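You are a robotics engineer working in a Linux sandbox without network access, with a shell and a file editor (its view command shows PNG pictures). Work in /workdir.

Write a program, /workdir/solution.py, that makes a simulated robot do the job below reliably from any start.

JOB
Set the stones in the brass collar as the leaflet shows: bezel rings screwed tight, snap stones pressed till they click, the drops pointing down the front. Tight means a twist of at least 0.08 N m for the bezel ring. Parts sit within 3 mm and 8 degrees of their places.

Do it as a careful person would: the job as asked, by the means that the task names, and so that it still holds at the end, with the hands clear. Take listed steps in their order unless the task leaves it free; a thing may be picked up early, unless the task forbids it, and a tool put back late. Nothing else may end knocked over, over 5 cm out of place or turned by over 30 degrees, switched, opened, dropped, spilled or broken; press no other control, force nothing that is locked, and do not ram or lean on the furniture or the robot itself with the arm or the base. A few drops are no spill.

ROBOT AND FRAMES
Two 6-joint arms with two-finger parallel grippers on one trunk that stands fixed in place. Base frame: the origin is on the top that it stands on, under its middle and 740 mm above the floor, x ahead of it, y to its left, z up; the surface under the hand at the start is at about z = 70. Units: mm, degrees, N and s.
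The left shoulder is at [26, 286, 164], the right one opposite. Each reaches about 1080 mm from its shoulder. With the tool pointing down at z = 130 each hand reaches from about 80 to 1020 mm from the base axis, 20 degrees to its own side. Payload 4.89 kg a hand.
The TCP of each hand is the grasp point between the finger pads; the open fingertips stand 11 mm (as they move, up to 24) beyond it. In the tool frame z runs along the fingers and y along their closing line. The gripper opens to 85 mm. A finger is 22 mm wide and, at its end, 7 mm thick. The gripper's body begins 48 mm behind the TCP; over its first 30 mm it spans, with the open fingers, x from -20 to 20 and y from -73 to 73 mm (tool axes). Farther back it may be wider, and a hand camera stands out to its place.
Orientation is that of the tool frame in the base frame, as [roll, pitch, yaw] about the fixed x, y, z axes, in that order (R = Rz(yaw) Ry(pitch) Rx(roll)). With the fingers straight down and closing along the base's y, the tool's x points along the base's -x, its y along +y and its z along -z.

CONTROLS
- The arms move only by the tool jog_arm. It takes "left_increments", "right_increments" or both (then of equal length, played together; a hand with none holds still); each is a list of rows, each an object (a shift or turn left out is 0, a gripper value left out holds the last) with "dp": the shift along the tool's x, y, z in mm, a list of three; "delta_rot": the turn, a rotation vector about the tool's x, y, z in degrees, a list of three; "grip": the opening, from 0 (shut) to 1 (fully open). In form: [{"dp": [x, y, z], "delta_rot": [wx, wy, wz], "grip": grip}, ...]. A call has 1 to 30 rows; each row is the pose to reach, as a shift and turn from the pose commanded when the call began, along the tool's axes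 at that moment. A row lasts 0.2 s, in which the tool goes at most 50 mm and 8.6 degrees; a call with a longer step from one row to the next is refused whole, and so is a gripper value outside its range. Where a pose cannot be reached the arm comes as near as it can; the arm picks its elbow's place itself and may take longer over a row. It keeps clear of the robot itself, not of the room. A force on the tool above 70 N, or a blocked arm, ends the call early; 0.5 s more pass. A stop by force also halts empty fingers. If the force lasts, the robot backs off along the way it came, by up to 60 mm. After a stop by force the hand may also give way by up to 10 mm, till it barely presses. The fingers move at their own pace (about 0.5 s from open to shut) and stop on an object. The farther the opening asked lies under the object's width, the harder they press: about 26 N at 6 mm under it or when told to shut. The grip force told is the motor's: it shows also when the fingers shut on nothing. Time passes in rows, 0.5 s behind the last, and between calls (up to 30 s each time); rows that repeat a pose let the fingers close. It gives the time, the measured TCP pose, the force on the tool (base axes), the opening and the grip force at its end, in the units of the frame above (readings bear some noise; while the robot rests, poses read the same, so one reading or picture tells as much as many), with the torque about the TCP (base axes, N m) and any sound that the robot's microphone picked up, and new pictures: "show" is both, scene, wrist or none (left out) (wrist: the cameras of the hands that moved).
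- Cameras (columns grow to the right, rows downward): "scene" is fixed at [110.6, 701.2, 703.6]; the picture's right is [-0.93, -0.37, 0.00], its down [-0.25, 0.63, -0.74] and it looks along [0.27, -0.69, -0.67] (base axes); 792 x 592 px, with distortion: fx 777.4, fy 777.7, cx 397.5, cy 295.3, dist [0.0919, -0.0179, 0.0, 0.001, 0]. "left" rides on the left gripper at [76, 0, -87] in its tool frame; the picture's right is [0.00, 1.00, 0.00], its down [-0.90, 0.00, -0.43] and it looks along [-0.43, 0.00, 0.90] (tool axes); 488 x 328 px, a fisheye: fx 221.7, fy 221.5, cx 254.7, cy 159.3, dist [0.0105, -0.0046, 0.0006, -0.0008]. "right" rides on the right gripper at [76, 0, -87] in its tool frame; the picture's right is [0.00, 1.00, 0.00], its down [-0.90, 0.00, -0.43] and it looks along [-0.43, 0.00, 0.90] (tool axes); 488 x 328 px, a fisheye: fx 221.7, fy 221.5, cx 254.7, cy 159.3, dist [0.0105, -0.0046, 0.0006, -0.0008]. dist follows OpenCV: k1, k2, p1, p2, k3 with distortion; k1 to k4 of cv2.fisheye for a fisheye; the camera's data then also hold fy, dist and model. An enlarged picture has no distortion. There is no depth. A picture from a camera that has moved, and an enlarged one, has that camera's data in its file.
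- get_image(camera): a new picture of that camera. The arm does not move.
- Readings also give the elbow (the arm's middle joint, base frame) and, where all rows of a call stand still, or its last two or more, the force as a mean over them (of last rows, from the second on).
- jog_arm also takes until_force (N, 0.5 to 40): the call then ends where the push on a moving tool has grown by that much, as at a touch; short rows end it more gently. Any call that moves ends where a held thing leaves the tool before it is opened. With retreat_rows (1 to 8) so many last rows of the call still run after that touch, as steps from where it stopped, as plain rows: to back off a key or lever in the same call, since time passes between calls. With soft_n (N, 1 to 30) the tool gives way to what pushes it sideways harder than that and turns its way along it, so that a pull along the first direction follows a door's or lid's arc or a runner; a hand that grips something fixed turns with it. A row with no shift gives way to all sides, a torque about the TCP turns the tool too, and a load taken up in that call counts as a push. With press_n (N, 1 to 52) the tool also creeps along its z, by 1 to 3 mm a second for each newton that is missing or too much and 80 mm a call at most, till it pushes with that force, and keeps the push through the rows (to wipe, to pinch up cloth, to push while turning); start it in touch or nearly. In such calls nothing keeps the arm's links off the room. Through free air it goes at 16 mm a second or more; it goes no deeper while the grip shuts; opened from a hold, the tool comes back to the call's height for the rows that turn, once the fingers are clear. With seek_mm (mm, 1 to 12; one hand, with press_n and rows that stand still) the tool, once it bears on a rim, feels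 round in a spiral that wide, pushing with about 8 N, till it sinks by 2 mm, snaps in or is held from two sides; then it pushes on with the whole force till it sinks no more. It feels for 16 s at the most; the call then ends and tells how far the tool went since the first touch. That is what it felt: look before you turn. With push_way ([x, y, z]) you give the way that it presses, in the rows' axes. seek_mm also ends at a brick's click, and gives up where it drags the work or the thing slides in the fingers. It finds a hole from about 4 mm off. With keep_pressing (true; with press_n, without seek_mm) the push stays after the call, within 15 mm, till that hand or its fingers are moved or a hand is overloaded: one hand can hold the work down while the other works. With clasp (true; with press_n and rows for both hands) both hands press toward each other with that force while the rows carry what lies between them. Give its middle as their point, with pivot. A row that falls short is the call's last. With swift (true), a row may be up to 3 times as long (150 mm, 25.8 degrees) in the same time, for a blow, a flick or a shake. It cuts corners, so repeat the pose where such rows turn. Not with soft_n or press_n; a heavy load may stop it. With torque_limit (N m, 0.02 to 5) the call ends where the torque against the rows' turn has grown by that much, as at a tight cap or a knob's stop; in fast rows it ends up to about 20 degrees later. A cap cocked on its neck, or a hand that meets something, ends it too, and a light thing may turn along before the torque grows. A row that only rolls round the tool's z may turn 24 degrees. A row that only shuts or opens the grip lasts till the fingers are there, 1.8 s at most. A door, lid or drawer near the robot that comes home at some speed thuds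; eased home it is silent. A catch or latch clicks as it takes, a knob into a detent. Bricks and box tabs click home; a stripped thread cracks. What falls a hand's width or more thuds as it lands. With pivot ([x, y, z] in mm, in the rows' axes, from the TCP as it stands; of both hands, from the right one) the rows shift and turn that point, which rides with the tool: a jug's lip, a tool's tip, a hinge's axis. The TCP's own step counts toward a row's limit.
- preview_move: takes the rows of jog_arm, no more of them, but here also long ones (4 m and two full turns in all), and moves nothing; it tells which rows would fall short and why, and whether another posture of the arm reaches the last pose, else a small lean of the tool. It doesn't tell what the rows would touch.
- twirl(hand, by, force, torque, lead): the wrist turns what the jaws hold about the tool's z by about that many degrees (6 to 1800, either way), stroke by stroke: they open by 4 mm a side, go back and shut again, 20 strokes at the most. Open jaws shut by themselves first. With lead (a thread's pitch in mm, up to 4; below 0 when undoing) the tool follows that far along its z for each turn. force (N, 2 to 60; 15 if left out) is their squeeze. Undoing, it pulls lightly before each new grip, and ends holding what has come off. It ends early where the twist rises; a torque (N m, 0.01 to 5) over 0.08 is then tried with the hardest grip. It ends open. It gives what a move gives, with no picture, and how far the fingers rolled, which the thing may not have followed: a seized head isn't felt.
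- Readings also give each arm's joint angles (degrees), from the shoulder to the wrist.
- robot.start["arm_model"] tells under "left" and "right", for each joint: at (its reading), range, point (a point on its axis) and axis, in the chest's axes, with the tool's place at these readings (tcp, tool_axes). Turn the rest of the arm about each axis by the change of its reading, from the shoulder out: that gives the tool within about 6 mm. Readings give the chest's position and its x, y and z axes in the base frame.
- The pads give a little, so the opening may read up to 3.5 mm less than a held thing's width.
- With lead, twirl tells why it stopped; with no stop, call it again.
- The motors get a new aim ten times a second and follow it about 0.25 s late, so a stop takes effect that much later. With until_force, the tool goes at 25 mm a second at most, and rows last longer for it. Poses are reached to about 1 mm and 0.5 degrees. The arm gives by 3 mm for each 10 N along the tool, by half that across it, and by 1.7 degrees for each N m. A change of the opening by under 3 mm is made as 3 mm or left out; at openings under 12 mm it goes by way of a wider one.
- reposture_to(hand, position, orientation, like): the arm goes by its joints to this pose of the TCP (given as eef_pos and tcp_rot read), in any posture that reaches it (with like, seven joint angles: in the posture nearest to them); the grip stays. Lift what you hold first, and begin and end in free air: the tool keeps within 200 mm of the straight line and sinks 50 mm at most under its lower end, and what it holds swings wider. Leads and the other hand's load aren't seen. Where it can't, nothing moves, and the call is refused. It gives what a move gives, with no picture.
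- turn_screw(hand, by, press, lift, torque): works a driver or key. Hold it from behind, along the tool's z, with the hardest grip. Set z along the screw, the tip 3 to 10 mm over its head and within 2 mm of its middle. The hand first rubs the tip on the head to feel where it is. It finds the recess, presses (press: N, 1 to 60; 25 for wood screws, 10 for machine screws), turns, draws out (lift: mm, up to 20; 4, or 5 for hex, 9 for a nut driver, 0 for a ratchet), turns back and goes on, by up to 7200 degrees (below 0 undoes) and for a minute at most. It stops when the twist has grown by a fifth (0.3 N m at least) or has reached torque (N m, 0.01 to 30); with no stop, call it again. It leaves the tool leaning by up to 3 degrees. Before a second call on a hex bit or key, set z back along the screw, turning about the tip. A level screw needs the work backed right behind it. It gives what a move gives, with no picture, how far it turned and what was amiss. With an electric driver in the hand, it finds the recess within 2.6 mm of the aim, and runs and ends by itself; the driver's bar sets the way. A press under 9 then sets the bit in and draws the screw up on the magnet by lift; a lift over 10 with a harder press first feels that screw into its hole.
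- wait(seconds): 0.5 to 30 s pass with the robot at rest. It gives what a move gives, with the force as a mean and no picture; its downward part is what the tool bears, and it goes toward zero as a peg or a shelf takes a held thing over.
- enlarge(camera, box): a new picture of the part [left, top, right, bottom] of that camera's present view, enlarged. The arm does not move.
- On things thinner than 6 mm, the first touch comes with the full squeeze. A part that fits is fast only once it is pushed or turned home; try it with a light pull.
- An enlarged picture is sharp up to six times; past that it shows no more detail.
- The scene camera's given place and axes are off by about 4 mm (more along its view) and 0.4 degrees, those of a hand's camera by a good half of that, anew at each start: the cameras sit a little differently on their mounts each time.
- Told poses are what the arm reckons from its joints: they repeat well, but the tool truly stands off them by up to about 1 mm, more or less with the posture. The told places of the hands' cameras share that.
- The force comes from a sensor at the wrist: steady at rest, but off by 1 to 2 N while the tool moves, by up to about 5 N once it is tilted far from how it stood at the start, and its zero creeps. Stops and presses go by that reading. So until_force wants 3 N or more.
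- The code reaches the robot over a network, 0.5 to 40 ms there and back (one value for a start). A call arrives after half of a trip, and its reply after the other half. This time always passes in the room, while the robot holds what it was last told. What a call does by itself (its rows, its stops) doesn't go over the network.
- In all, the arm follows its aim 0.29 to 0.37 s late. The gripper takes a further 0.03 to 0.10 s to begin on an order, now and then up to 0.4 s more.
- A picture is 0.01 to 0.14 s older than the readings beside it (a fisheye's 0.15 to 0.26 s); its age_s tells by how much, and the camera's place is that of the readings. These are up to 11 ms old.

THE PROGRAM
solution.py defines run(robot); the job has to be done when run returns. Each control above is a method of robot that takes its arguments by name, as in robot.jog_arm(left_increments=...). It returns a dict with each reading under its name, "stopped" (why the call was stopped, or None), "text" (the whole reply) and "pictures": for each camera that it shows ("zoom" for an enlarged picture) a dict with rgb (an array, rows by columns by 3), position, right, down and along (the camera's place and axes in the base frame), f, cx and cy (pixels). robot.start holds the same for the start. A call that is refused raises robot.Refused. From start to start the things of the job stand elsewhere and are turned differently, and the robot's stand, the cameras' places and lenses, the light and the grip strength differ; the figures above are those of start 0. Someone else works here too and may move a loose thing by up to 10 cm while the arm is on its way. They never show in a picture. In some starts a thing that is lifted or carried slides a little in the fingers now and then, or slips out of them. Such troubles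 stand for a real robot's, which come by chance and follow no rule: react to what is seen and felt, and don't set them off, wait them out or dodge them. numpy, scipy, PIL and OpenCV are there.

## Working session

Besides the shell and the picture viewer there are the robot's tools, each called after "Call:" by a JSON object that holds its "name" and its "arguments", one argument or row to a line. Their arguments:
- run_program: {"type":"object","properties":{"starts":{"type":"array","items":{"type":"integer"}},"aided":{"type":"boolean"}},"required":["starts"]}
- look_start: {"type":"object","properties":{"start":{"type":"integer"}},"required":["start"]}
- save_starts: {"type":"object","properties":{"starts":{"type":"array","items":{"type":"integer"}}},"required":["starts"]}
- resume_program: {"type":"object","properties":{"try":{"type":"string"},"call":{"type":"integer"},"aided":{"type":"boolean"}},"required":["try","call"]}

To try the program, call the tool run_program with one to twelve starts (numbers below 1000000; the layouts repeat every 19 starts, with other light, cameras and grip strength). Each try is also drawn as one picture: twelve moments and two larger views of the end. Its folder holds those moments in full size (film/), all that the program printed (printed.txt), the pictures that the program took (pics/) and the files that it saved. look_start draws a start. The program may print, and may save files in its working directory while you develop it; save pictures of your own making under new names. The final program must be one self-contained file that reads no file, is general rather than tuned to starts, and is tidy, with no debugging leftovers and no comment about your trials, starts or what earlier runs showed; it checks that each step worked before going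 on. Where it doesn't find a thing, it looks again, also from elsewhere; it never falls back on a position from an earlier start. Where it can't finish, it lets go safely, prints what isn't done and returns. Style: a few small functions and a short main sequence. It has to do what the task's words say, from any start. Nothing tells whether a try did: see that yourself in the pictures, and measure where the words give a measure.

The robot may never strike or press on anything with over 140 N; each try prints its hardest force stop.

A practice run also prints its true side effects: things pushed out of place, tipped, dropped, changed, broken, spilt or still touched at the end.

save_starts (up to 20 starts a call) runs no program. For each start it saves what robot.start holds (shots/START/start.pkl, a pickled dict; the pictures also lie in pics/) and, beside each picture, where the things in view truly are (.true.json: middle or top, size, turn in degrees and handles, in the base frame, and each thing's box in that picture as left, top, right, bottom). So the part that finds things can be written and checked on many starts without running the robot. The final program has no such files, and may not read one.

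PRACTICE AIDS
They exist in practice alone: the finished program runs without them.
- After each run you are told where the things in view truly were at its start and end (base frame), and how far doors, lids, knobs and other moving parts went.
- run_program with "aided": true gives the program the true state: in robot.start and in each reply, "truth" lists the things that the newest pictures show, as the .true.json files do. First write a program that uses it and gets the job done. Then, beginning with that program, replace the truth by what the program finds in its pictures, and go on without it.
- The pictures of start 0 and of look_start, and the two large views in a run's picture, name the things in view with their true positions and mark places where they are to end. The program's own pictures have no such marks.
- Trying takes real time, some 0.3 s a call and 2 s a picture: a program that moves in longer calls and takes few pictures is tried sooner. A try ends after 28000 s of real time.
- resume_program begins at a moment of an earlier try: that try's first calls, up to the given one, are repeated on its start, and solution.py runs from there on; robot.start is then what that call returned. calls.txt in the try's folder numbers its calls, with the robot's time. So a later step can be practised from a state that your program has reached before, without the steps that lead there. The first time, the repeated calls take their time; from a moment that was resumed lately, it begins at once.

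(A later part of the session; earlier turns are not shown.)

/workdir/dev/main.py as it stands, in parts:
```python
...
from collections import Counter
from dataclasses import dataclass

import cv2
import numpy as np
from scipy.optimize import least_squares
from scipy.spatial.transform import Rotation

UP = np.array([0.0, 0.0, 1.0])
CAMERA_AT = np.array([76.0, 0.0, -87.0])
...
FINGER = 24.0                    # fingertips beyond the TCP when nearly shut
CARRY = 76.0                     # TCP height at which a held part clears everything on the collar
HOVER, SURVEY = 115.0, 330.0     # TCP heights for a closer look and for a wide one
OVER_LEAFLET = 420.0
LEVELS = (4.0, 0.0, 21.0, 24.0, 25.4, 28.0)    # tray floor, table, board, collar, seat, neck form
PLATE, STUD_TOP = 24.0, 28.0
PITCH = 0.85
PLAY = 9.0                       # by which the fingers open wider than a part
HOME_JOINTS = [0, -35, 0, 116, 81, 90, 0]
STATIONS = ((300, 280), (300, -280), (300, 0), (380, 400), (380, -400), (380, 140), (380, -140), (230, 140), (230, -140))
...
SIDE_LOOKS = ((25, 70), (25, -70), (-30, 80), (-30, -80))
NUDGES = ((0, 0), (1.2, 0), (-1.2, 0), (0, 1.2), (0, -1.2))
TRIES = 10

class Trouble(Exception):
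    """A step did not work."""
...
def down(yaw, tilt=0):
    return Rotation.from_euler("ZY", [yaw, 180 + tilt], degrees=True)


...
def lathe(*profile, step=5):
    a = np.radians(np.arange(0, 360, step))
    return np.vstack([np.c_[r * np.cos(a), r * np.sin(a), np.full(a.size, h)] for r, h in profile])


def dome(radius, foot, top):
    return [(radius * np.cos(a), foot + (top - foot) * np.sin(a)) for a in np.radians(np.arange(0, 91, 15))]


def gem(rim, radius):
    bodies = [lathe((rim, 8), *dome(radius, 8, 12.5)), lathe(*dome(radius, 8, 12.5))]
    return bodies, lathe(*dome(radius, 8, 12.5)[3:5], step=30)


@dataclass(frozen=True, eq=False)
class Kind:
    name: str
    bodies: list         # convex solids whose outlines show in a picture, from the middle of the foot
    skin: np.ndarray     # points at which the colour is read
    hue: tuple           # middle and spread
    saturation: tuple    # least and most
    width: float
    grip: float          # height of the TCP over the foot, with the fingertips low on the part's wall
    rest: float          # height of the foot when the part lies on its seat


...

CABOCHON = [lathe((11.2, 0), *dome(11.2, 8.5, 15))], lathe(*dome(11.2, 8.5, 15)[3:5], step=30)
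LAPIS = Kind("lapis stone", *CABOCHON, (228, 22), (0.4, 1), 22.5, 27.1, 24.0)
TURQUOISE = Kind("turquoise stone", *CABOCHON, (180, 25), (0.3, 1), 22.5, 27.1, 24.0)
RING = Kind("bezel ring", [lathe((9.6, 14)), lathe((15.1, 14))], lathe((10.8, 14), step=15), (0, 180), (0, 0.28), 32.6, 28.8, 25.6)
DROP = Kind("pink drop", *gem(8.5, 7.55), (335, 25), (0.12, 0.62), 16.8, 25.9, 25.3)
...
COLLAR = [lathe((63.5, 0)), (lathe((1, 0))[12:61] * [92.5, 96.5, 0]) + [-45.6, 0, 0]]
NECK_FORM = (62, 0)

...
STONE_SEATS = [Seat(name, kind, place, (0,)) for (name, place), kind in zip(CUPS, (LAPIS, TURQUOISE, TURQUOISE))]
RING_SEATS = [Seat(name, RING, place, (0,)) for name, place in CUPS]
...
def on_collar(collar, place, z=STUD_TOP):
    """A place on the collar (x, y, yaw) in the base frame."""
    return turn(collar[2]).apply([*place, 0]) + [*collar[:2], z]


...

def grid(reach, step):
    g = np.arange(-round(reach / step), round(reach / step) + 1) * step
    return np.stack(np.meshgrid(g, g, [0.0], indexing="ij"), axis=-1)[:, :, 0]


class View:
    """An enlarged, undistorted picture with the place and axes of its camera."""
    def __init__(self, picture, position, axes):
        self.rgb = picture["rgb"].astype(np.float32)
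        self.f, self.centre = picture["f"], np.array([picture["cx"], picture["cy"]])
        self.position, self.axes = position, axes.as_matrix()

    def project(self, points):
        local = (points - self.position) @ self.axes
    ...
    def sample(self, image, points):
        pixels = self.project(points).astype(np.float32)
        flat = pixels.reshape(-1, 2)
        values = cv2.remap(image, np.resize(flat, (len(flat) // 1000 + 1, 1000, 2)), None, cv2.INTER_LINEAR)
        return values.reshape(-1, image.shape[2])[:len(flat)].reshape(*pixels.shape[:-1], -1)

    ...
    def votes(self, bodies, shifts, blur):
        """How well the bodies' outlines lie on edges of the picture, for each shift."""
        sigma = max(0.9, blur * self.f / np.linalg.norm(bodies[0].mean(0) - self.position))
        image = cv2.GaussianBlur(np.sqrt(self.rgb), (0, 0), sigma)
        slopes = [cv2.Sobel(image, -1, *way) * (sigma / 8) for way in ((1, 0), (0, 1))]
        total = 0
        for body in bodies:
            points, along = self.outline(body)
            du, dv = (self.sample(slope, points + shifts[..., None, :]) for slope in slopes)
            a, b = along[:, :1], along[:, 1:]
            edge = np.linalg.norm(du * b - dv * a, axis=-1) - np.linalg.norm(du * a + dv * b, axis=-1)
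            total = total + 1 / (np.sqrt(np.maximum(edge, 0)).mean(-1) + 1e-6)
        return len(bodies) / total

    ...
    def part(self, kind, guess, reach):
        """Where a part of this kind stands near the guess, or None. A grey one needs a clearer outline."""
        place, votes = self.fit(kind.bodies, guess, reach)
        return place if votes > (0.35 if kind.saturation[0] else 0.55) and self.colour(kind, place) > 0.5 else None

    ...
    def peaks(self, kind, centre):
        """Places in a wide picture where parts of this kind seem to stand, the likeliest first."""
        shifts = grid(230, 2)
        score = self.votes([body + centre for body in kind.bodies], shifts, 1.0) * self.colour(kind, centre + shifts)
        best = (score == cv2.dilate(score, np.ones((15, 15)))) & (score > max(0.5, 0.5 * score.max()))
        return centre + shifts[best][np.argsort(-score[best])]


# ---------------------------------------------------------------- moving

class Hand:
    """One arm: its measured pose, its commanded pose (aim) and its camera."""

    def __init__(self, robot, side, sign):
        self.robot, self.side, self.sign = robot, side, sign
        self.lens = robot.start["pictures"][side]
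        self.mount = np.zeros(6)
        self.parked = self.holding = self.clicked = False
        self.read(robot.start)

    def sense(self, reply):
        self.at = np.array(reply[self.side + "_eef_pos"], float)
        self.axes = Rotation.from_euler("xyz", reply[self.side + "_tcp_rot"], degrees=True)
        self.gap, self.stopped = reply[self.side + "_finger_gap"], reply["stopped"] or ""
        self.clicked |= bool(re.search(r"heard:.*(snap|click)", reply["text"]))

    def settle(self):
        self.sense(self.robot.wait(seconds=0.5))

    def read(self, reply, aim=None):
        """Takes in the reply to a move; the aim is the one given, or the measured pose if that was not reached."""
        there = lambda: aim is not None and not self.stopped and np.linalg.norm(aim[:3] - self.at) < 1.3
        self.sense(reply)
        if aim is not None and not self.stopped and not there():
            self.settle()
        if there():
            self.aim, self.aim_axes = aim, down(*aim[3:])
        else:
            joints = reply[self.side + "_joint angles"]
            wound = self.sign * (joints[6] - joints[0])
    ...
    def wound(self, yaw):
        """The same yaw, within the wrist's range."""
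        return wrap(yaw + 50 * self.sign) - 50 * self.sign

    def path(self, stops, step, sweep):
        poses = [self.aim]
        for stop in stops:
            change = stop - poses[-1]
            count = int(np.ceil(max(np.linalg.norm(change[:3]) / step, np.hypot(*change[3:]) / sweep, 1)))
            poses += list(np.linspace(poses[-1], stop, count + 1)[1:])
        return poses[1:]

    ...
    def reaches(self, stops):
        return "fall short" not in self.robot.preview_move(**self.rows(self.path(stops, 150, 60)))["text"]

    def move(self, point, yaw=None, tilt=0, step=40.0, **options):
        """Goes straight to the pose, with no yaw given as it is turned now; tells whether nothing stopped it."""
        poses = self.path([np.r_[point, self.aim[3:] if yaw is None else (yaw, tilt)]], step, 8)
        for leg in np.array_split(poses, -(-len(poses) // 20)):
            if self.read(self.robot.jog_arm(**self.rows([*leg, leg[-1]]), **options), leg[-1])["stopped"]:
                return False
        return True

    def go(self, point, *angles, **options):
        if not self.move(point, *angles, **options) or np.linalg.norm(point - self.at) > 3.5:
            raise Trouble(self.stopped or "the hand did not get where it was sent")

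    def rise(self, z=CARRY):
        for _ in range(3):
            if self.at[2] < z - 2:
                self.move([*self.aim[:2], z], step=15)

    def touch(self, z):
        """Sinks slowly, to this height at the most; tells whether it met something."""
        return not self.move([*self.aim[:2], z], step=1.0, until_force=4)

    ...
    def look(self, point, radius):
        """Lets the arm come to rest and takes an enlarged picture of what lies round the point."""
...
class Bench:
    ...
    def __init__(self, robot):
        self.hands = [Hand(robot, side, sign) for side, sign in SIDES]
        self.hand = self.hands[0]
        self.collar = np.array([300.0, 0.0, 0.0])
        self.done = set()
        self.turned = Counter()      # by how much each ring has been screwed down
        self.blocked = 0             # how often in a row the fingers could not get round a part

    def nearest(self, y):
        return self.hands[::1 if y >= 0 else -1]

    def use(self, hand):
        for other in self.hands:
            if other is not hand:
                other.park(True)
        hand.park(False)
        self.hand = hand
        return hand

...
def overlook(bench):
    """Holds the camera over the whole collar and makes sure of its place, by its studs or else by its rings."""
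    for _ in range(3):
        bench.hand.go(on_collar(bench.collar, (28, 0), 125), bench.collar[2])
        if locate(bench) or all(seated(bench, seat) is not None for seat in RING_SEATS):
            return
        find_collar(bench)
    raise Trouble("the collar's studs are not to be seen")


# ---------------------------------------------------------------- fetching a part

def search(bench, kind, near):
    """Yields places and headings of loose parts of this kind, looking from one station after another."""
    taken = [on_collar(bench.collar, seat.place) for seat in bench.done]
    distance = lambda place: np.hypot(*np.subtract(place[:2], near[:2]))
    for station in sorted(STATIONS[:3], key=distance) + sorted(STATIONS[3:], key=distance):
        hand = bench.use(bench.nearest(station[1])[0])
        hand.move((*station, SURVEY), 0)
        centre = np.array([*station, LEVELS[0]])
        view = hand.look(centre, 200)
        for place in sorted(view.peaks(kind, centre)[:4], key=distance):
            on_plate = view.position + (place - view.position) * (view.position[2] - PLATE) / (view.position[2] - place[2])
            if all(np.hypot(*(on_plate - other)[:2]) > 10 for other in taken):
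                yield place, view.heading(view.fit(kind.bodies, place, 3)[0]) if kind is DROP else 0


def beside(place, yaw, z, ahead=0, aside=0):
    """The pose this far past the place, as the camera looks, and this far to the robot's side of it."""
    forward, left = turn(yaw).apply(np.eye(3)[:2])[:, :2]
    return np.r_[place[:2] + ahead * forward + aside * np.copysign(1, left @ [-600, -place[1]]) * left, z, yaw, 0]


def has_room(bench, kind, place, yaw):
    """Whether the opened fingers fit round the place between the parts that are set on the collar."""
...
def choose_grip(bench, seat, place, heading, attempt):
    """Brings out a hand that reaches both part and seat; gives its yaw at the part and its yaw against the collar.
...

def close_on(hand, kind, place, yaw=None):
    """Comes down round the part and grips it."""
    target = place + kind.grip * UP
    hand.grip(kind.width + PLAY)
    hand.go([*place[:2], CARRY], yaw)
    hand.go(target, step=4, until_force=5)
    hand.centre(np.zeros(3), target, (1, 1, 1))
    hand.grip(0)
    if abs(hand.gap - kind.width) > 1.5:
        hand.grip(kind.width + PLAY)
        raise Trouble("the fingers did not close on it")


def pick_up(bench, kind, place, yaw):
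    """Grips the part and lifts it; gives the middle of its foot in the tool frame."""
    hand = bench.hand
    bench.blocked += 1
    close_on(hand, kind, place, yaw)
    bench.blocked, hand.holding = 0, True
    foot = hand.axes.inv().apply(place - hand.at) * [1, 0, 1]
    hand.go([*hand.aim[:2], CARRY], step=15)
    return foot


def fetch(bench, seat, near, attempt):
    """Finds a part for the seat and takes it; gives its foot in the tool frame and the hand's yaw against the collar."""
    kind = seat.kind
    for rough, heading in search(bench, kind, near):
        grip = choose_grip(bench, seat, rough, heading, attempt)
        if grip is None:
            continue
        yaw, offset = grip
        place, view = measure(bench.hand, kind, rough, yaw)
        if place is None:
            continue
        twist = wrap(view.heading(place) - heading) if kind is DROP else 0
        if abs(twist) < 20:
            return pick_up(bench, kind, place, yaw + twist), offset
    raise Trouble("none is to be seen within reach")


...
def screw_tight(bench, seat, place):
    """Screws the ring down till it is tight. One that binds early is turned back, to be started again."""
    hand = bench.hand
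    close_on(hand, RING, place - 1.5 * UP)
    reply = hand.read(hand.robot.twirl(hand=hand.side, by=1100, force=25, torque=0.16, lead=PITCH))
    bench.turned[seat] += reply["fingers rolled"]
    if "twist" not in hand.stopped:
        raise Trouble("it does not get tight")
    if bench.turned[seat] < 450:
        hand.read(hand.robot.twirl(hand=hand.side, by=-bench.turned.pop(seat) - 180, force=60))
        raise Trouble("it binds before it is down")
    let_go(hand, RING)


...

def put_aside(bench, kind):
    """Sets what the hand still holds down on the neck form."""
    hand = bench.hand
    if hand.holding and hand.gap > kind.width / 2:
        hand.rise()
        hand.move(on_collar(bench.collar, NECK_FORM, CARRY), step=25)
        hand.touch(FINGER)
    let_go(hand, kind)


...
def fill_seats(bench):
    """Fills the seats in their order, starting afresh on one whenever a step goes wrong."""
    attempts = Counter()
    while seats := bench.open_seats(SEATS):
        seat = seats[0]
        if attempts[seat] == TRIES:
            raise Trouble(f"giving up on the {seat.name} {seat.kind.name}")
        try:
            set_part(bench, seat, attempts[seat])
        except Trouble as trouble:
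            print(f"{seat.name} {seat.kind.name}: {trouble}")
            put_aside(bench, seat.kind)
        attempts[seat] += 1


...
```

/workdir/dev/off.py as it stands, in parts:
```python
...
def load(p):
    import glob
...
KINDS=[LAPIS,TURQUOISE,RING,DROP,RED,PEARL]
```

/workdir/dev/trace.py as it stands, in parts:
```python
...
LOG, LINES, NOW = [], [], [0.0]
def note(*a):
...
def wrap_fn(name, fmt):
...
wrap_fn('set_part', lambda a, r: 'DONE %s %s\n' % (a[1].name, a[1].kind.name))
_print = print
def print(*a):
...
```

```bash
cd /workdir; python - <<'E'
s=open('dev/main.py').read()
def rep(a,b,n=1):
    global s
    assert s.count(a)>=1,a
    assert n==0 or s.count(a)==n,(a,s.count(a))
    s=s.replace(a,b)
rep("LEVELS = (4.0, 0.0, 21.0,","LEVELS = (4.0, 0.0, 22.0,")
rep("NUDGES = (","ROUND_LOOKS = ((30, 0), (60, 150), (-60, 0), (60, -150))\nNUDGES = (")
rep("PITCH = 0.85\n","PITCH = 0.85\nMIDDLE = 7.0                     # of a part, over its foot\n")
rep("TRIES = 10","TRIES = 14")
rep('''def gem(rim, radius):
    bodies = [lathe((rim, 8), *dome(radius, 8, 12.5)), lathe(*dome(radius, 8, 12.5))]
    return bodies, lathe(*dome(radius, 8, 12.5)[3:5], step=30)
''','''def gem(rim, radius):
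    stone = dome(radius, 8, 12.5)
    return ([lathe((rim, 8), *stone), lathe(*stone)], [lathe((rim, 0), (rim, 8), *stone), lathe((rim, 0), (rim, 8))],
            [lathe((rim, 0)), lathe((3.3, 0))], lathe(*stone[3:5], step=30))


def cabochon():
    top = dome(11.2, 8.5, 15)
    return [lathe((11.2, 0), *top)], [lathe((10.4, 0), (11.2, 0.8), *top)], [lathe((11.2, 0.8))], lathe(*top[3:5], step=30)


def bezel():
    return ([lathe((9.6, 14)), lathe((15.1, 14))], [lathe((15.1, 0), (16.3, 1.2), (16.3, 9), (15.1, 14))],
            [lathe((13.9, 0)), lathe((16, 0.5))], lathe((10.8, 14), step=15))
''')
rep('''    bodies: list         # convex solids whose outlines show in a picture, from the middle of the foot
''','''    bodies: list         # convex solids whose outlines show from above, from the middle of the foot
    flank: list          # those that show from the side
    underside: list      # those that show from below
''')
rep('''CABOCHON = [lathe((11.2, 0), *dome(11.2, 8.5, 15))], lathe(*dome(11.2, 8.5, 15)[3:5], step=30)
''','')
rep("*CABOCHON","*cabochon()",2)
rep('''[lathe((9.6, 14)), lathe((15.1, 14))], lathe((10.8, 14), step=15), (0, 180)''','''*bezel(), (0, 180)''')
rep("NECK_FORM = (62, 0)","NECK_FORM = (45, 0)")
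rep('''def grid(reach, step):
    g = np.arange(-round(reach / step), round(reach / step) + 1) * step
    return np.stack(np.meshgrid(g, g, [0.0], indexing="ij"), axis=-1)[:, :, 0]
''','''def grid(reach, step, solid=False):
    g = np.arange(-round(reach / step), round(reach / step) + 1) * step
    return np.stack(np.meshgrid(g, g, g if solid else [0.0], indexing="ij"), axis=-1).squeeze()


def directions(count):
    """Unit vectors spread evenly over all ways."""
    z, a = np.linspace(1, -1, count), np.radians(137.5) * np.arange(count)
    return np.c_[np.sqrt(1 - z * z) * np.cos(a), np.sqrt(1 - z * z) * np.sin(a), z]
''')
rep('''        self.position, self.axes = position, axes.as_matrix()
''','''        self.position, self.axes = position, axes.as_matrix()
        self.slopes = {}
''')
rep('''        sigma = max(0.9, blur * self.f / np.linalg.norm(bodies[0].mean(0) - self.position))
        image = cv2.GaussianBlur(np.sqrt(self.rgb), (0, 0), sigma)
        slopes = [cv2.Sobel(image, -1, *way) * (sigma / 8) for way in ((1, 0), (0, 1))]
''','''        sigma = max(0.9, round(blur * self.f / np.linalg.norm(bodies[0].mean(0) - self.position), 1))
        if sigma not in self.slopes:
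            image = cv2.GaussianBlur(np.sqrt(self.rgb), (0, 0), sigma)
            self.slopes[sigma] = [cv2.Sobel(image, -1, *way) * (sigma / 8) for way in ((1, 0), (0, 1))]
''')
rep("for slope in slopes)","for slope in self.slopes[sigma])")
rep('''        return centre + shifts[best][np.argsort(-score[best])]

''','''        return centre + shifts[best][np.argsort(-score[best])]

    def changes(self, earlier, centre):
        """Places in a wide picture that look different from the earlier one."""
        points = centre + grid(200, 1)
        now, then = (cv2.GaussianBlur(view.sample(np.sqrt(view.rgb), points), (0, 0), 1.5) for view in (self, earlier))
        change = cv2.GaussianBlur(np.linalg.norm(now - then, axis=-1), (0, 0), 6)
        return points[(change == cv2.dilate(change, np.ones((31, 31)))) & (change > 0.7)]

    def aspect(self, kind, middle, axis):
        """The solids that show of a part which lies with its middle here and its top along the axis."""
        facing = axis @ (self.position - middle) / np.linalg.norm(self.position - middle)
        bodies = kind.bodies if facing > 0.35 else kind.flank if facing > -0.35 else kind.underside
        return [Rotation.align_vectors(axis, UP)[0].apply(body - MIDDLE * UP) + middle for body in bodies]


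def lie(kind, views, guess):
    """The votes, middle and axis with which a part that may lie any way up fits all the views best."""
    def best(middle, axis, reach, step):
        shifts, axis = grid(reach, step, solid=True).reshape(-1, 3), axis / np.linalg.norm(axis)
        votes = gmean([view.votes(view.aspect(kind, middle, axis), shifts, 0.6 * step) for view in views])
        return votes.max(), middle + shifts[votes.argmax()], axis

    def refined(fit):
        fit = best(*fit[1:], 1, 0.5)
        for spread in np.geomspace(0.3, 0.03, 7):
            fit = max(fit, *(best(fit[1], fit[2] + spread * way, 1, 0.5) for way in directions(6)), key=itemgetter(0))
        return fit

    fits = [best(*best(guess, axis, 18, 3)[1:], 3, 1) for axis in directions(50)]
    fits += [best(max(fits, key=itemgetter(0))[1], axis, 5, 1) for axis in directions(70)]
    return max(map(refined, sorted(fits, key=itemgetter(0))[-8:]), key=itemgetter(0))

''')
rep("from dataclasses import dataclass\n","from dataclasses import dataclass\nfrom operator import itemgetter\n")
rep("from scipy.spatial.transform import Rotation\n","from scipy.spatial.transform import Rotation\nfrom scipy.stats import gmean\n")
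rep('''        self.done = set()
''','''        self.done = set()
        self.upset = set()           # kinds of which a part may have fallen over
        self.sights = {}             # the picture from each station before the work began
''')
rep('''def search(bench, kind, near):''','''def survey(bench, station):
    """Takes a wide picture from the station; gives it and the place under it."""
    hand = bench.use(bench.nearest(station[1])[0])
    hand.move((*station, SURVEY), 0)
    centre = np.array([*station, LEVELS[0]])
    return hand.look(centre, 200), centre


def search(bench, kind, near):''')
rep('''        hand = bench.use(bench.nearest(station[1])[0])
        hand.move((*station, SURVEY), 0)
        centre = np.array([*station, LEVELS[0]])
        view = hand.look(centre, 200)
        for place in sorted(view.peaks(kind, centre)[:4], key=distance):
''','''        view, centre = survey(bench, station)
        places = list(view.peaks(kind, centre)[:4])
        if kind in bench.upset and station in bench.sights:
            places += list(view.changes(bench.sights[station], centre))
        for place in sorted(places, key=distance):
''')
rep('''def close_on(hand, kind, place, yaw=None):
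    """Comes down round the part and grips it."""
    target = place + kind.grip * UP
    hand.grip(kind.width + PLAY)
    hand.go([*place[:2], CARRY], yaw)
''','''def close_on(hand, kind, target, *angles, slack=1.5):
    """Comes down round the part, with the TCP to the target, and grips it."""
    hand.grip(kind.width + PLAY)
    hand.go([*target[:2], CARRY], *angles)
''')
rep("abs(hand.gap - kind.width) > 1.5","abs(hand.gap - kind.width) > slack")
rep("close_on(hand, kind, place, yaw)\n","close_on(hand, kind, place + kind.grip * UP, yaw)\n")
rep("close_on(hand, RING, place - 1.5 * UP)","close_on(hand, RING, place + (RING.grip - 1.5) * UP)")
rep('''def fetch(bench, seat, near, attempt):''','''def inspect(hand, kind, rough):
    """Looks at a part from all round; gives its middle and its axis, or None if there is no such part."""
    views = []
    for shift in ROUND_LOOKS:
        pose = beside(rough, 0, HOVER, *shift)
        if hand.reaches([pose]) and hand.move(pose[:3], 0):
            views.append(hand.look(rough + 14 * UP, 48))
    if len(views) < 2:
        return None
    votes, middle, axis = lie(kind, views, rough + 20 * UP)
    return (middle, axis) if votes > 0.55 else None


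def stand_up(bench, kind, middle, axis):
    """Moves a part that leans or has fallen over to the neck form, turning it toward upright on the way."""
    fall, heading = np.degrees([np.arccos(axis[2]), np.arctan2(-axis[1], -axis[0])])
    tilt = -30 if fall > 150 else 0
    for offset in (0, 20, -20, 180, 50, -50, 90, -90):
        for hand in bench.nearest(middle[1]):
            yaw = hand.wound(offset + (heading if fall <= 150 else 0))
            target = middle - down(yaw, tilt).apply([0, 0, FINGER + (0.5 if tilt else -4.5)])
            poses = [np.r_[target[:2], z, yaw, tilt] for z in (CARRY, target[2])]
            if has_room(bench, kind, middle, yaw) and bench.use(hand).reaches(poses):
                try:
                    close_on(hand, kind, target, yaw, tilt, slack=kind.width - 11)
                except Trouble:
                    hand.rise()
                    break
                hand.holding = True
                return put_aside(bench, kind, 60 if fall > 35 else 0)


def fetch(bench, seat, near, attempt):''')
rep('''        grip = choose_grip(bench, seat, rough, heading, attempt)
''','''        if kind in bench.upset:
            found = inspect(bench.use(bench.nearest(rough[1])[0]), kind, rough)
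            if found is None:
                continue
            if found[1][2] < np.cos(np.radians(12)):
                stand_up(bench, kind, *found)
                raise Trouble("it does not stand upright")
        grip = choose_grip(bench, seat, rough, heading, attempt)
''')
rep('''def put_aside(bench, kind):
    """Sets what the hand still holds down on the neck form."""
    hand = bench.hand
    if hand.holding and hand.gap > kind.width / 2:
        hand.rise()
        hand.move(on_collar(bench.collar, NECK_FORM, CARRY), step=25)
        hand.touch(FINGER)
''','''def put_aside(bench, kind, tilt=0):
    """Sets what the hand still holds down on the neck form."""
    hand, place = bench.hand, on_collar(bench.collar, NECK_FORM, CARRY)
    if hand.holding and hand.gap > 5:
        hand.rise()
        yaw = 90 * hand.sign if hand.reaches([np.r_[place, 90 * hand.sign, tilt]]) else -90 * hand.sign
        hand.move(place, yaw, tilt, step=25)
        hand.touch(FINGER)
''')
rep('''            raise Trouble("the collar's studs are not to be seen")


def fill_seats''','''            raise Trouble("the collar's studs are not to be seen")
        bench.sights |= {s: survey(bench, s)[0] for s in STATIONS[:3] if bench.nearest(s[1])[0] is hand}


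def fill_seats''')
rep('''            put_aside(bench, seat.kind)
        attempts''','''            bench.upset.add(seat.kind)
            put_aside(bench, seat.kind)
        attempts''')
open('dev/main.py','w').write(s)
t=open('dev/trace.py').read()
t=t.replace("_print = print","""wrap_fn('lie', lambda a, r: (a[0].name, [v.n for v in a[1]], 'votes %.2f' % r[0], r[1], r[2], 'tilt %.0f' % np.degrees(np.arccos(r[2][2]))))
_changes = View.changes
def changes(self, earlier, centre):
    r = _changes(self, earlier, centre); note('   changes #%d #%d' % (self.n, earlier.n), r[:, :2].tolist()); return r
View.changes = changes
_print = print""")
open('dev/trace.py','w').write(t)
E
cat > dev/drop.py <<'E'

# ---- practice: let parts fall on their first carry
import random
RND, DROPPED = random.Random(), set()
_lower = lower_onto
def lower_onto(bench, seat, foot, offset):
    if SEATS.index(seat) in DROP_SEATS and seat not in DROPPED:
        DROPPED.add(seat); hand = bench.hand
        RND.seed(int(hand.robot.start['left_eef_pos'][0] * 10) + 1000 * SEATS.index(seat) + SEED)
        src = hand.at.copy(); dst = on_collar(bench.collar, seat.place)
        p = src + RND.uniform(0.0, 1.0) * (dst - src); p[2] = RND.uniform(72, 84)
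        for k in range(8):
            yaw, tilt = hand.sign * RND.uniform(-130, 130), RND.choice(TILTS)
            if hand.reaches([np.r_[p, yaw, tilt]]): break
        else: yaw, tilt = 0, 0
        hand.move(p, yaw, tilt)
        hand.grip(seat.kind.width + 15); hand.grip(0)
        hand.move(p, 0)
        raise Trouble('DROPPED at %s tilt %d' % (p, tilt))
    return _lower(bench, seat, foot, offset)
_inspect = inspect
def inspect(hand, kind, rough):
    n = len(LOG); r = _inspect(hand, kind, rough)
    T = hand.robot.wait(seconds=0.5).get('truth') or []
    T = [t for t in T if np.hypot(*(np.array(t['centre'][:2]) - rough[:2])) < 25 and max(t['size']) < 40]
    note('   TRUTH', rough, [(t['name'], t['centre'], t['tilt']) for t in T])
    for e in LOG[n:]: e.update(kind=kind.name, rough=rough, truths=T, group=n)
    return r
E
cat > /tmp/cfg.py <<'E'
DROP_SEATS, TILTS, SEED = range(6), (50, 60, 70, 70), 0
SEATS = STONE_SEATS + RING_SEATS
E
cat dev/main.py dev/trace.py dev/drop.py /tmp/cfg.py > solution.py; python -c "import solution"; python - <<'E'
import sys; sys.path.insert(0,'/workdir/dev')
import time, main
from off import *
L=load('028_start159')
for i in (62,30,105):
    es=L[i:i+3]; kind=[k for k in KINDS if k.name==es[0]['kind']][0]; t=time.time()
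    r=main.lie(kind,[view(e) for e in es],es[0]['rough']+20*UP); print(r,np.degrees(np.arccos(r[2][2])),es[0]['truth']['tilt'],time.time()-t)
E
```

```text
(np.float64(0.8523801734034847), array([407. ,  92.5,  23. ]), array([-0.01, -0.81, -0.58])) 125.56552934785825 126 10.989495038986206
(np.float64(1.0843765412410478), array([296.5,  -5.5,  34. ]), array([-0.23,  0.19,  0.95])) 17.485579889763706 15 6.010202169418335
(np.float64(0.8447244863790788), array([ 327.5, -216. ,   11. ]), array([-0.27,  0.96, -0.01])) 90.85383640301804 90 11.243939399719238
```

Call:
{"name": "run_program", "arguments": {
  "starts": [164,165,166,167,168,182],
  "aided": true
}}

```text
start 164: the program ran to its end; ended at 2302 s after 1487 calls; force stops 0; side effects: none; picture: runs/029_start164/film.png
truly, at the start (base frame, mm): turquoise stone middle [253.0, 198.0, 12.0], turned -80.0 degrees; lapis stone middle [290.0, 306.0, 12.0], turned -80.0 degrees; turquoise stone middle [244.0, 247.0, 12.0], turned -80.0 degrees; bezel ring middle [344.0, 320.0, 11.0], turned -80.0 degrees; bezel ring middle [354.0, 266.0, 11.0], turned -80.0 degrees; bezel ring middle [363.0, 212.0, 11.0], turned -80.0 degrees; pink drop snap stone middle [242.0, -204.0, 10.0], turned -87.0 degrees; pink drop snap stone middle [244.0, -254.0, 10.0], turned -87.0 degrees; red snap stone middle [251.0, -303.0, 10.0], turned -87.0 degrees; red snap stone middle [331.0, -199.0, 10.0], turned -87.0 degrees; pearl snap stone middle [333.0, -249.0, 10.0], turned -87.0 degrees; pearl snap stone middle [336.0, -299.0, 10.0], turned -87.0 degrees; leaflet middle [642.0, 0.0, 203.0], turned -90.0 degrees; stone tray middle [299.0, 257.0, 5.0], turned -80.0 degrees; leaflet middle [873.0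, 0.0, 203.0], turned 90.0 degrees; brass collar middle [310.0, 0.0, 25.0], turned -90.0 degrees
truly, at the end (base frame, mm): turquoise stone middle [253.0, 198.0, 12.0], turned -80.0 degrees; lapis stone middle [249.0, 0.0, 32.0], turned 12.0 degrees; turquoise stone middle [254.0, 144.0, 10.0], turned 117.0 degrees; bezel ring middle [344.0, 320.0, 11.0], turned -80.0 degrees; bezel ring middle [354.0, 266.0, 11.0], turned -80.0 degrees; bezel ring middle [363.0, 212.0, 11.0], turned -80.0 degrees; pink drop snap stone middle [242.0, -204.0, 10.0], turned -87.0 degrees; pink drop snap stone middle [244.0, -254.0, 10.0], turned -87.0 degrees; red snap stone middle [251.0, -303.0, 10.0], turned -87.0 degrees; red snap stone middle [331.0, -199.0, 10.0], turned -87.0 degrees; pearl snap stone middle [333.0, -249.0, 10.0], turned -87.0 degrees; pearl snap stone middle [336.0, -299.0, 10.0], turned -87.0 degrees
139 middle lapis stone: DROPPED at [287.61 289.86  78.89] tilt 70
209 middle lapis stone: it does not stand upright
283 middle lapis stone: it does not stand upright
401 left turquoise stone: DROPPED at [259.7  117.89  75.85] tilt 70
547 left turquoise stone: it does not stand upright
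692 left turquoise stone: it does not stand upright
836 left turquoise stone: it does not stand upright
976 left turquoise stone: it does not stand upright
1121 left turquoise stone: it does not stand upright
1270 left turquoise stone: it does not stand upright
1415 left turquoise stone: it does not stand upright
1560 left turquoise stone: it does not stand upright
1706 left turquoise stone: it does not stand upright
1855 left turquoise stone: it does not stand upright
2002 left turquoise stone: it does not stand upright
2146 left turquoise stone: it does not stand upright
2294 left turquoise stone: it does not stand upright
2295 Stopped: giving up on the left turquoise stone
2301 Not done: left turquoise stone
2301 Not done: right turquoise stone
2301 Not done: middle bezel ring
2301 Not done: left bezel ring
2301 Not done: right bezel ring
sim 2301 s, real 1620 s, 154 pictures

start 165: the program ran to its end; ended at 5180 s after 3438 calls; force stops 0; side effects: none; picture: runs/029_start165/film.png
truly, at the start (base frame, mm): turquoise stone middle [274.0, 113.0, 12.0], turned -54.0 degrees; lapis stone middle [260.0, 227.0, 12.0], turned -54.0 degrees; turquoise stone middle [245.0, 154.0, 12.0], turned -54.0 degrees; bezel ring middle [302.0, 264.0, 11.0], turned -54.0 degrees; bezel ring middle [335.0, 219.0, 11.0], turned -54.0 degrees; bezel ring middle [367.0, 175.0, 11.0], turned -54.0 degrees; pink drop snap stone middle [364.0, -310.0, 10.0], turned -102.0 degrees; pink drop snap stone middle [354.0, -359.0, 10.0], turned -102.0 degrees; red snap stone middle [347.0, -409.0, 10.0], turned -102.0 degrees; red snap stone middle [451.0, -328.0, 10.0], turned -102.0 degrees; pearl snap stone middle [440.0, -377.0, 10.0], turned -102.0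 degrees; pearl snap stone middle [430.0, -426.0, 10.0], turned -102.0 degrees; leaflet middle [637.0, -135.0, 203.0], turned -89.0 degrees; amethyst stone middle [319.0, 146.0, 12.0], turned -54.0 degrees; setting tray middle [396.0, -368.0, 5.0], turned -102.0 degrees; stone tray middle [289.0, 186.0, 5.0], turned -54.0 degrees
truly, at the end (base frame, mm): turquoise stone middle [265.0, -154.0, 32.0], turned 108.0 degrees; lapis stone middle [249.0, -97.0, 32.0], turned -160.0 degrees; turquoise stone middle [270.0, -42.0, 32.0], turned -137.0 degrees; bezel ring middle [265.0, -154.0, 31.0], turned 73.0 degrees; bezel ring middle [249.0, -97.0, 31.0], turned -106.0 degrees; bezel ring middle [270.0, -41.0, 31.0], turned -167.0 degrees; pink drop snap stone middle [364.0, -310.0, 10.0], turned -102.0 degrees; pink drop snap stone middle [354.0, -359.0, 10.0], turned -102.0 degrees; red snap stone middle [347.0, -409.0, 10.0], turned -102.0 degrees; red snap stone middle [451.0, -329.0, 10.0], turned -102.0 degrees; pearl snap stone middle [440.0, -378.0, 10.0], turned -102.0 degrees; pearl snap stone middle [430.0, -426.0, 10.0], turned -102.0 degrees
141 middle lapis stone: DROPPED at [250.51 -59.82  74.32] tilt 70
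316 middle lapis stone: it does not stand upright
446 left turquoise stone: DROPPED at [265.56 -23.14  83.04] tilt 60
623 right turquoise stone: it does not stand upright
756 right turquoise stone: DROPPED at [272.97  65.14  79.48] tilt 60
800 right turquoise stone: stopped in row 11 (left hand): the force on the tool changed by as much as was asked; the commanded pose now lies on the row's line, as far along as the tool got
845 right turquoise stone: stopped in row 11 (left hand): the force on the tool changed by as much as was asked; the commanded pose now lies on the row's line, as far along as the tool got
890 right turquoise stone: stopped in row 11 (left hand): the force on the tool changed by as much as was asked; the commanded pose now lies on the row's line, as far along as the tool got
1002 middle bezel ring: DROPPED at [281.26  18.64  73.47] tilt 60
1061 middle bezel ring: it does not stand upright
1367 left bezel ring: DROPPED at [356.78 151.37  76.63] tilt 70
1530 left bezel ring: it does not stand upright
1592 left bezel ring: it does not stand upright
1695 left bezel ring: it does not stand upright
2472 right bezel ring: it does not stand upright
3828 right bezel ring: it does not stand upright
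3967 right bezel ring: it does not stand upright
4040 right bezel ring: it does not stand upright
4126 right bezel ring: DROPPED at [ 291.52 -139.48   83.1 ] tilt 50
4394 right bezel ring: it does not stand upright
5002 right bezel ring: it does not stand upright
sim 5180 s, real 5032 s, 660 pictures

start 166: the program ran to its end; ended at 17634 s after 12222 calls; force stops 0; side effects: none; picture: runs/029_start166/film.png
truly, at the start (base frame, mm): turquoise stone middle [203.0, 213.0, 12.0], turned -107.0 degrees; lapis stone middle [285.0, 292.0, 12.0], turned -107.0 degrees; turquoise stone middle [218.0, 261.0, 12.0], turned -107.0 degrees; bezel ring middle [340.0, 280.0, 11.0], turned -107.0 degrees; bezel ring middle [324.0, 228.0, 11.0], turned -107.0 degrees; bezel ring middle [307.0, 175.0, 11.0], turned -107.0 degrees; pink drop snap stone middle [232.0, -264.0, 10.0], turned -120.0 degrees; pink drop snap stone middle [207.0, -307.0, 10.0], turned -120.0 degrees; red snap stone middle [186.0, -353.0, 10.0], turned -120.0 degrees; red snap stone middle [309.0, -308.0, 10.0], turned -120.0 degrees; pearl snap stone middle [284.0, -351.0, 10.0], turned -120.0 degrees; pearl snap stone middle [259.0, -395.0, 10.0], turned -120.0 degrees; leaflet middle [642.0, -50.0, 203.0], turned -90.0 degrees; amethyst stone middle [255.0, 197.0, 12.0], turned -107.0 degrees; stone tray middle [270.0, 245.0, 5.0], turned -107.0 degrees
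truly, at the end (base frame, mm): turquoise stone middle [265.0, -104.0, 32.0], turned 32.0 degrees; lapis stone middle [249.0, -47.0, 32.0], turned 111.0 degrees; turquoise stone middle [270.0, 9.0, 32.0], turned -25.0 degrees; bezel ring middle [250.0, -47.0, 31.0], turned -14.0 degrees; bezel ring middle [270.0, 8.0, 31.0], turned 20.0 degrees; bezel ring middle [260.0, 31.0, 37.0], turned -82.0 degrees; pink drop snap stone middle [232.0, -264.0, 10.0], turned -120.0 degrees; pink drop snap stone middle [207.0, -307.0, 10.0], turned -120.0 degrees; red snap stone middle [186.0, -353.0, 10.0], turned -120.0 degrees; red snap stone middle [309.0, -308.0, 10.0], turned -120.0 degrees; pearl snap stone middle [284.0, -351.0, 10.0], turned -120.0 degrees; pearl snap stone middle [259.0, -395.0, 10.0], turned -120.0 degrees
136 middle lapis stone: DROPPED at [280.16 253.34  78.87] tilt 70
204 middle lapis stone: it does not stand upright
278 middle lapis stone: it does not stand upright
410 left turquoise stone: DROPPED at [253.44  77.52  74.34] tilt 50
593 right turquoise stone: DROPPED at [242.3   14.59  77.5 ] tilt 60
653 right turquoise stone: it does not stand upright
722 right turquoise stone: it does not stand upright
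840 middle bezel ring: DROPPED at [336.64 272.68  74.21] tilt 60
918 middle bezel ring: stopped in row 11 (left hand): the force on the tool changed by as much as was asked; the commanded pose now lies on the row's line, as far along as the tool got
1165 left bezel ring: DROPPED at [276.57  41.1   72.76] tilt 70
1226 left bezel ring: it does not stand upright
1298 left bezel ring: it does not stand upright
1636 right bezel ring: DROPPED at [280.3   -1.51  77.73] tilt 50
2872 right bezel ring: none is to be seen within reach
3704 right bezel ring: none is to be seen within reach
4821 right bezel ring: it does not stand upright
6165 right bezel ring: none is to be seen within reach
7062 right bezel ring: none is to be seen within reach
8991 right bezel ring: it does not stand upright
10367 right bezel ring: none is to be seen within reach
11664 right bezel ring: none is to be seen within reach
13049 right bezel ring: none is to be seen within reach
14674 right bezel ring: none is to be seen within reach
15089 right bezel ring: it does not stand upright
16345 right bezel ring: none is to be seen within reach
17627 right bezel ring: none is to be seen within reach
17630 Stopped: giving up on the right bezel ring
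17634 Not done: right bezel ring
sim 17634 s, real 17392 s, 2536 pictures

start 167: the program ran to its end; ended at 2388 s after 1629 calls; force stops 0; side effects: none; picture: runs/029_start167/film.png
truly, at the start (base frame, mm): turquoise stone middle [194.0, 123.0, 12.0], turned -63.0 degrees; lapis stone middle [199.0, 237.0, 12.0], turned -63.0 degrees; turquoise stone middle [172.0, 167.0, 12.0], turned -63.0 degrees; bezel ring middle [247.0, 266.0, 11.0], turned -63.0 degrees; bezel ring middle [271.0, 217.0, 11.0], turned -63.0 degrees; bezel ring middle [296.0, 168.0, 11.0], turned -63.0 degrees; pink drop snap stone middle [310.0, -330.0, 10.0], turned -109.0 degrees; pink drop snap stone middle [294.0, -377.0, 10.0], turned -109.0 degrees; red snap stone middle [281.0, -425.0, 10.0], turned -109.0 degrees; red snap stone middle [394.0, -358.0, 10.0], turned -109.0 degrees; pearl snap stone middle [378.0, -406.0, 10.0], turned -109.0 degrees; pearl snap stone middle [362.0, -453.0, 10.0], turned -109.0 degrees; leaflet middle [642.0, -100.0, 203.0], turned -90.0 degrees; setting tray middle [336.0, -391.0, 5.0], turned -109.0 degrees; leaflet middle [873.0, -100.0, 203.0], turned 90.0 degrees; brass collar middle [310.0, -100.0, 25.0], turned -90.0 degrees
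truly, at the end (base frame, mm): turquoise stone middle [269.0, -42.0, 32.0], turned -11.0 degrees; lapis stone middle [249.0, -98.0, 32.0], turned -81.0 degrees; turquoise stone middle [265.0, -155.0, 32.0], turned 77.0 degrees; bezel ring middle [249.0, -98.0, 31.0], turned -151.0 degrees; bezel ring middle [269.0, -42.0, 31.0], turned -165.0 degrees; bezel ring middle [265.0, -155.0, 31.0], turned -77.0 degrees; pink drop snap stone middle [310.0, -330.0, 10.0], turned -109.0 degrees; pink drop snap stone middle [294.0, -377.0, 10.0], turned -109.0 degrees; red snap stone middle [281.0, -425.0, 10.0], turned -109.0 degrees; red snap stone middle [394.0, -358.0, 10.0], turned -109.0 degrees; pearl snap stone middle [378.0, -406.0, 10.0], turned -109.0 degrees; pearl snap stone middle [362.0, -453.0, 10.0], turned -109.0 degrees
148 middle lapis stone: DROPPED at [230.08  27.84  78.77] tilt 70
304 middle lapis stone: it does not stand upright
375 middle lapis stone: it does not stand upright
500 left turquoise stone: DROPPED at [191.69 123.44  82.8 ] tilt 70
544 left turquoise stone: stopped in row 11 (left hand): the force on the tool changed by as much as was asked; the commanded pose now lies on the row's line, as far along as the tool got
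672 right turquoise stone: it does not stand upright
739 right turquoise stone: it does not stand upright
821 right turquoise stone: DROPPED at [ 342.39 -120.67   77.38] tilt 70
896 right turquoise stone: it does not stand upright
965 right turquoise stone: it does not stand upright
1111 middle bezel ring: DROPPED at [248.27  50.66  80.11] tilt 50
1187 middle bezel ring: it does not stand upright
1537 left bezel ring: DROPPED at [270.21  34.56  79.19] tilt 50
1966 right bezel ring: DROPPED at [289.07  96.32  72.67] tilt 70
2031 right bezel ring: it does not stand upright
2126 right bezel ring: it does not stand upright
2204 right bezel ring: it has slid in the fingers
sim 2388 s, real 2304 s, 283 pictures

start 168: the program ran to its end; ended at 2195 s after 1583 calls; force stops 0; side effects: none; picture: runs/029_start168/film.png
truly, at the start (base frame, mm): turquoise stone middle [128.0, 121.0, 12.0], turned -76.0 degrees; lapis stone middle [157.0, 231.0, 12.0], turned -76.0 degrees; turquoise stone middle [116.0, 169.0, 12.0], turned -76.0 degrees; bezel ring middle [211.0, 249.0, 11.0], turned -76.0 degrees; bezel ring middle [224.0, 196.0, 11.0], turned -76.0 degrees; bezel ring middle [237.0, 143.0, 11.0], turned -76.0 degrees; pink drop snap stone middle [218.0, -264.0, 10.0], turned -80.0 degrees; pink drop snap stone middle [227.0, -314.0, 10.0], turned -80.0 degrees; red snap stone middle [240.0, -362.0, 10.0], turned -80.0 degrees; red snap stone middle [306.0, -249.0, 10.0], turned -80.0 degrees; pearl snap stone middle [315.0, -298.0, 10.0], turned -80.0 degrees; pearl snap stone middle [324.0, -347.0, 10.0], turned -80.0 degrees; leaflet middle [633.0, -84.0, 203.0], turned -90.0 degrees; setting tray middle [270.0, -306.0, 5.0],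 turned -80.0 degrees; leaflet middle [873.0, -50.0, 203.0], turned 90.0 degrees
truly, at the end (base frame, mm): turquoise stone middle [129.0, 119.0, 12.0], turned -77.0 degrees; lapis stone middle [299.0, -37.0, 38.0], turned 138.0 degrees; turquoise stone middle [261.0, 9.0, 38.0], turned 25.0 degrees; bezel ring middle [158.0, -286.0, 7.0], turned -16.0 degrees; bezel ring middle [224.0, 197.0, 11.0], turned -76.0 degrees; bezel ring middle [173.0, -170.0, 16.0], turned -163.0 degrees; pink drop snap stone middle [218.0, -264.0, 10.0], turned -80.0 degrees; pink drop snap stone middle [227.0, -314.0, 10.0], turned -80.0 degrees; red snap stone middle [240.0, -362.0, 10.0], turned -80.0 degrees; red snap stone middle [306.0, -249.0, 10.0], turned -80.0 degrees; pearl snap stone middle [346.0, -350.0, 10.0], turned -87.0 degrees; pearl snap stone middle [324.0, -347.0, 10.0], turned -80.0 degrees
143 middle lapis stone: DROPPED at [166.8  202.2   79.19] tilt 70
220 middle lapis stone: it does not stand upright
289 middle lapis stone: it does not stand upright
367 middle lapis stone: it does not stand upright
440 middle lapis stone: it does not stand upright
571 left turquoise stone: DROPPED at [134.13 149.81  83.27] tilt 70
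651 left turquoise stone: it does not stand upright
724 left turquoise stone: it does not stand upright
877 right turquoise stone: it does not stand upright
1128 right turquoise stone: it does not stand upright
1376 right turquoise stone: it does not stand upright
1493 right turquoise stone: it does not stand upright
1678 right turquoise stone: it does not stand upright
1848 right turquoise stone: it does not stand upright
1936 right turquoise stone: it does not stand upright
1977 right turquoise stone: the collar's studs are not to be seen
2014 right turquoise stone: the collar's studs are not to be seen
2049 right turquoise stone: the collar's studs are not to be seen
2084 right turquoise stone: the collar's studs are not to be seen
2119 right turquoise stone: the collar's studs are not to be seen
2154 right turquoise stone: the collar's studs are not to be seen
2188 right turquoise stone: the collar's studs are not to be seen
2191 Stopped: giving up on the right turquoise stone
2195 Not done: right turquoise stone
2195 Not done: middle bezel ring
2195 Not done: left bezel ring
2195 Not done: right bezel ring
sim 2195 s, real 2119 s, 266 pictures

start 182: the program ran to its end; ended at 2281 s after 1733 calls; force stops 0; side effects: bag charm leaflet was pushed out of place; picture: runs/029_start182/film.png
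truly, at the start (base frame, mm): turquoise stone middle [152.0, 134.0, 12.0], turned -103.0 degrees; lapis stone middle [228.0, 219.0, 12.0], turned -103.0 degrees; turquoise stone middle [164.0, 183.0, 12.0], turned -103.0 degrees; bezel ring middle [284.0, 211.0, 11.0], turned -103.0 degrees; bezel ring middle [272.0, 158.0, 11.0], turned -103.0 degrees; bezel ring middle [259.0, 104.0, 11.0], turned -103.0 degrees; pink drop snap stone middle [218.0, -319.0, 10.0], turned -102.0 degrees; pink drop snap stone middle [208.0, -367.0, 10.0], turned -102.0 degrees; red snap stone middle [201.0, -417.0, 10.0], turned -102.0 degrees; red snap stone middle [305.0, -337.0, 10.0], turned -102.0 degrees; pearl snap stone middle [295.0, -386.0, 10.0], turned -102.0 degrees; pearl snap stone middle [284.0, -435.0, 10.0], turned -102.0 degrees; leaflet middle [542.0, -100.0, 203.0], turned -90.0 degrees; leaflet middle [773.0, -100.0, 203.0], turned 90.0 degrees; amethyst stone middle [206.0, 121.0, 12.0], turned -103.0 degrees; stone tray middle [217.0, 170.0, 5.0], turned -103.0 degrees
truly, at the end (base frame, mm): turquoise stone middle [175.0, -95.0, 47.0], turned -151.0 degrees; lapis stone middle [255.0, -100.0, 36.0], turned -3.0 degrees; turquoise stone middle [148.0, -71.0, 40.0], turned -165.0 degrees; bezel ring middle [92.0, -289.0, 7.0], turned -75.0 degrees; bezel ring middle [278.0, 171.0, 11.0], turned -104.0 degrees; bezel ring middle [252.0, 251.0, 14.0], turned -100.0 degrees; pink drop snap stone middle [218.0, -319.0, 10.0], turned -102.0 degrees; pink drop snap stone middle [208.0, -367.0, 10.0], turned -102.0 degrees; red snap stone middle [201.0, -417.0, 10.0], turned -102.0 degrees; red snap stone middle [305.0, -337.0, 10.0], turned -102.0 degrees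; pearl snap stone middle [295.0, -386.0, 10.0], turned -102.0 degrees; pearl snap stone middle [284.0, -435.0, 10.0], turned -102.0 degrees
136 middle lapis stone: DROPPED at [166.44 -27.84  76.56] tilt 60
209 middle lapis stone: it does not stand upright
329 left turquoise stone: DROPPED at [166.66  10.75  80.62] tilt 70
541 right turquoise stone: it does not stand upright
704 right turquoise stone: DROPPED at [164.04 -98.14  78.22] tilt 60
946 right turquoise stone: it does not stand upright
1231 right turquoise stone: it does not stand upright
1298 right turquoise stone: it does not stand upright
1658 right turquoise stone: it does not stand upright
1838 right turquoise stone: it does not stand upright
1906 right turquoise stone: it does not stand upright
2056 right turquoise stone: it does not stand upright
2097 right turquoise stone: it does not stand upright
2215 right turquoise stone: it does not stand upright
2234 right turquoise stone: the collar is not to be seen
2253 right turquoise stone: the collar is not to be seen
2271 right turquoise stone: the collar is not to be seen
2274 Stopped: giving up on the right turquoise stone
2280 Not done: right turquoise stone
2280 Not done: middle bezel ring
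2280 Not done: left bezel ring
2280 Not done: right bezel ring
sim 2280 s, real 2586 s, 309 pictures
```

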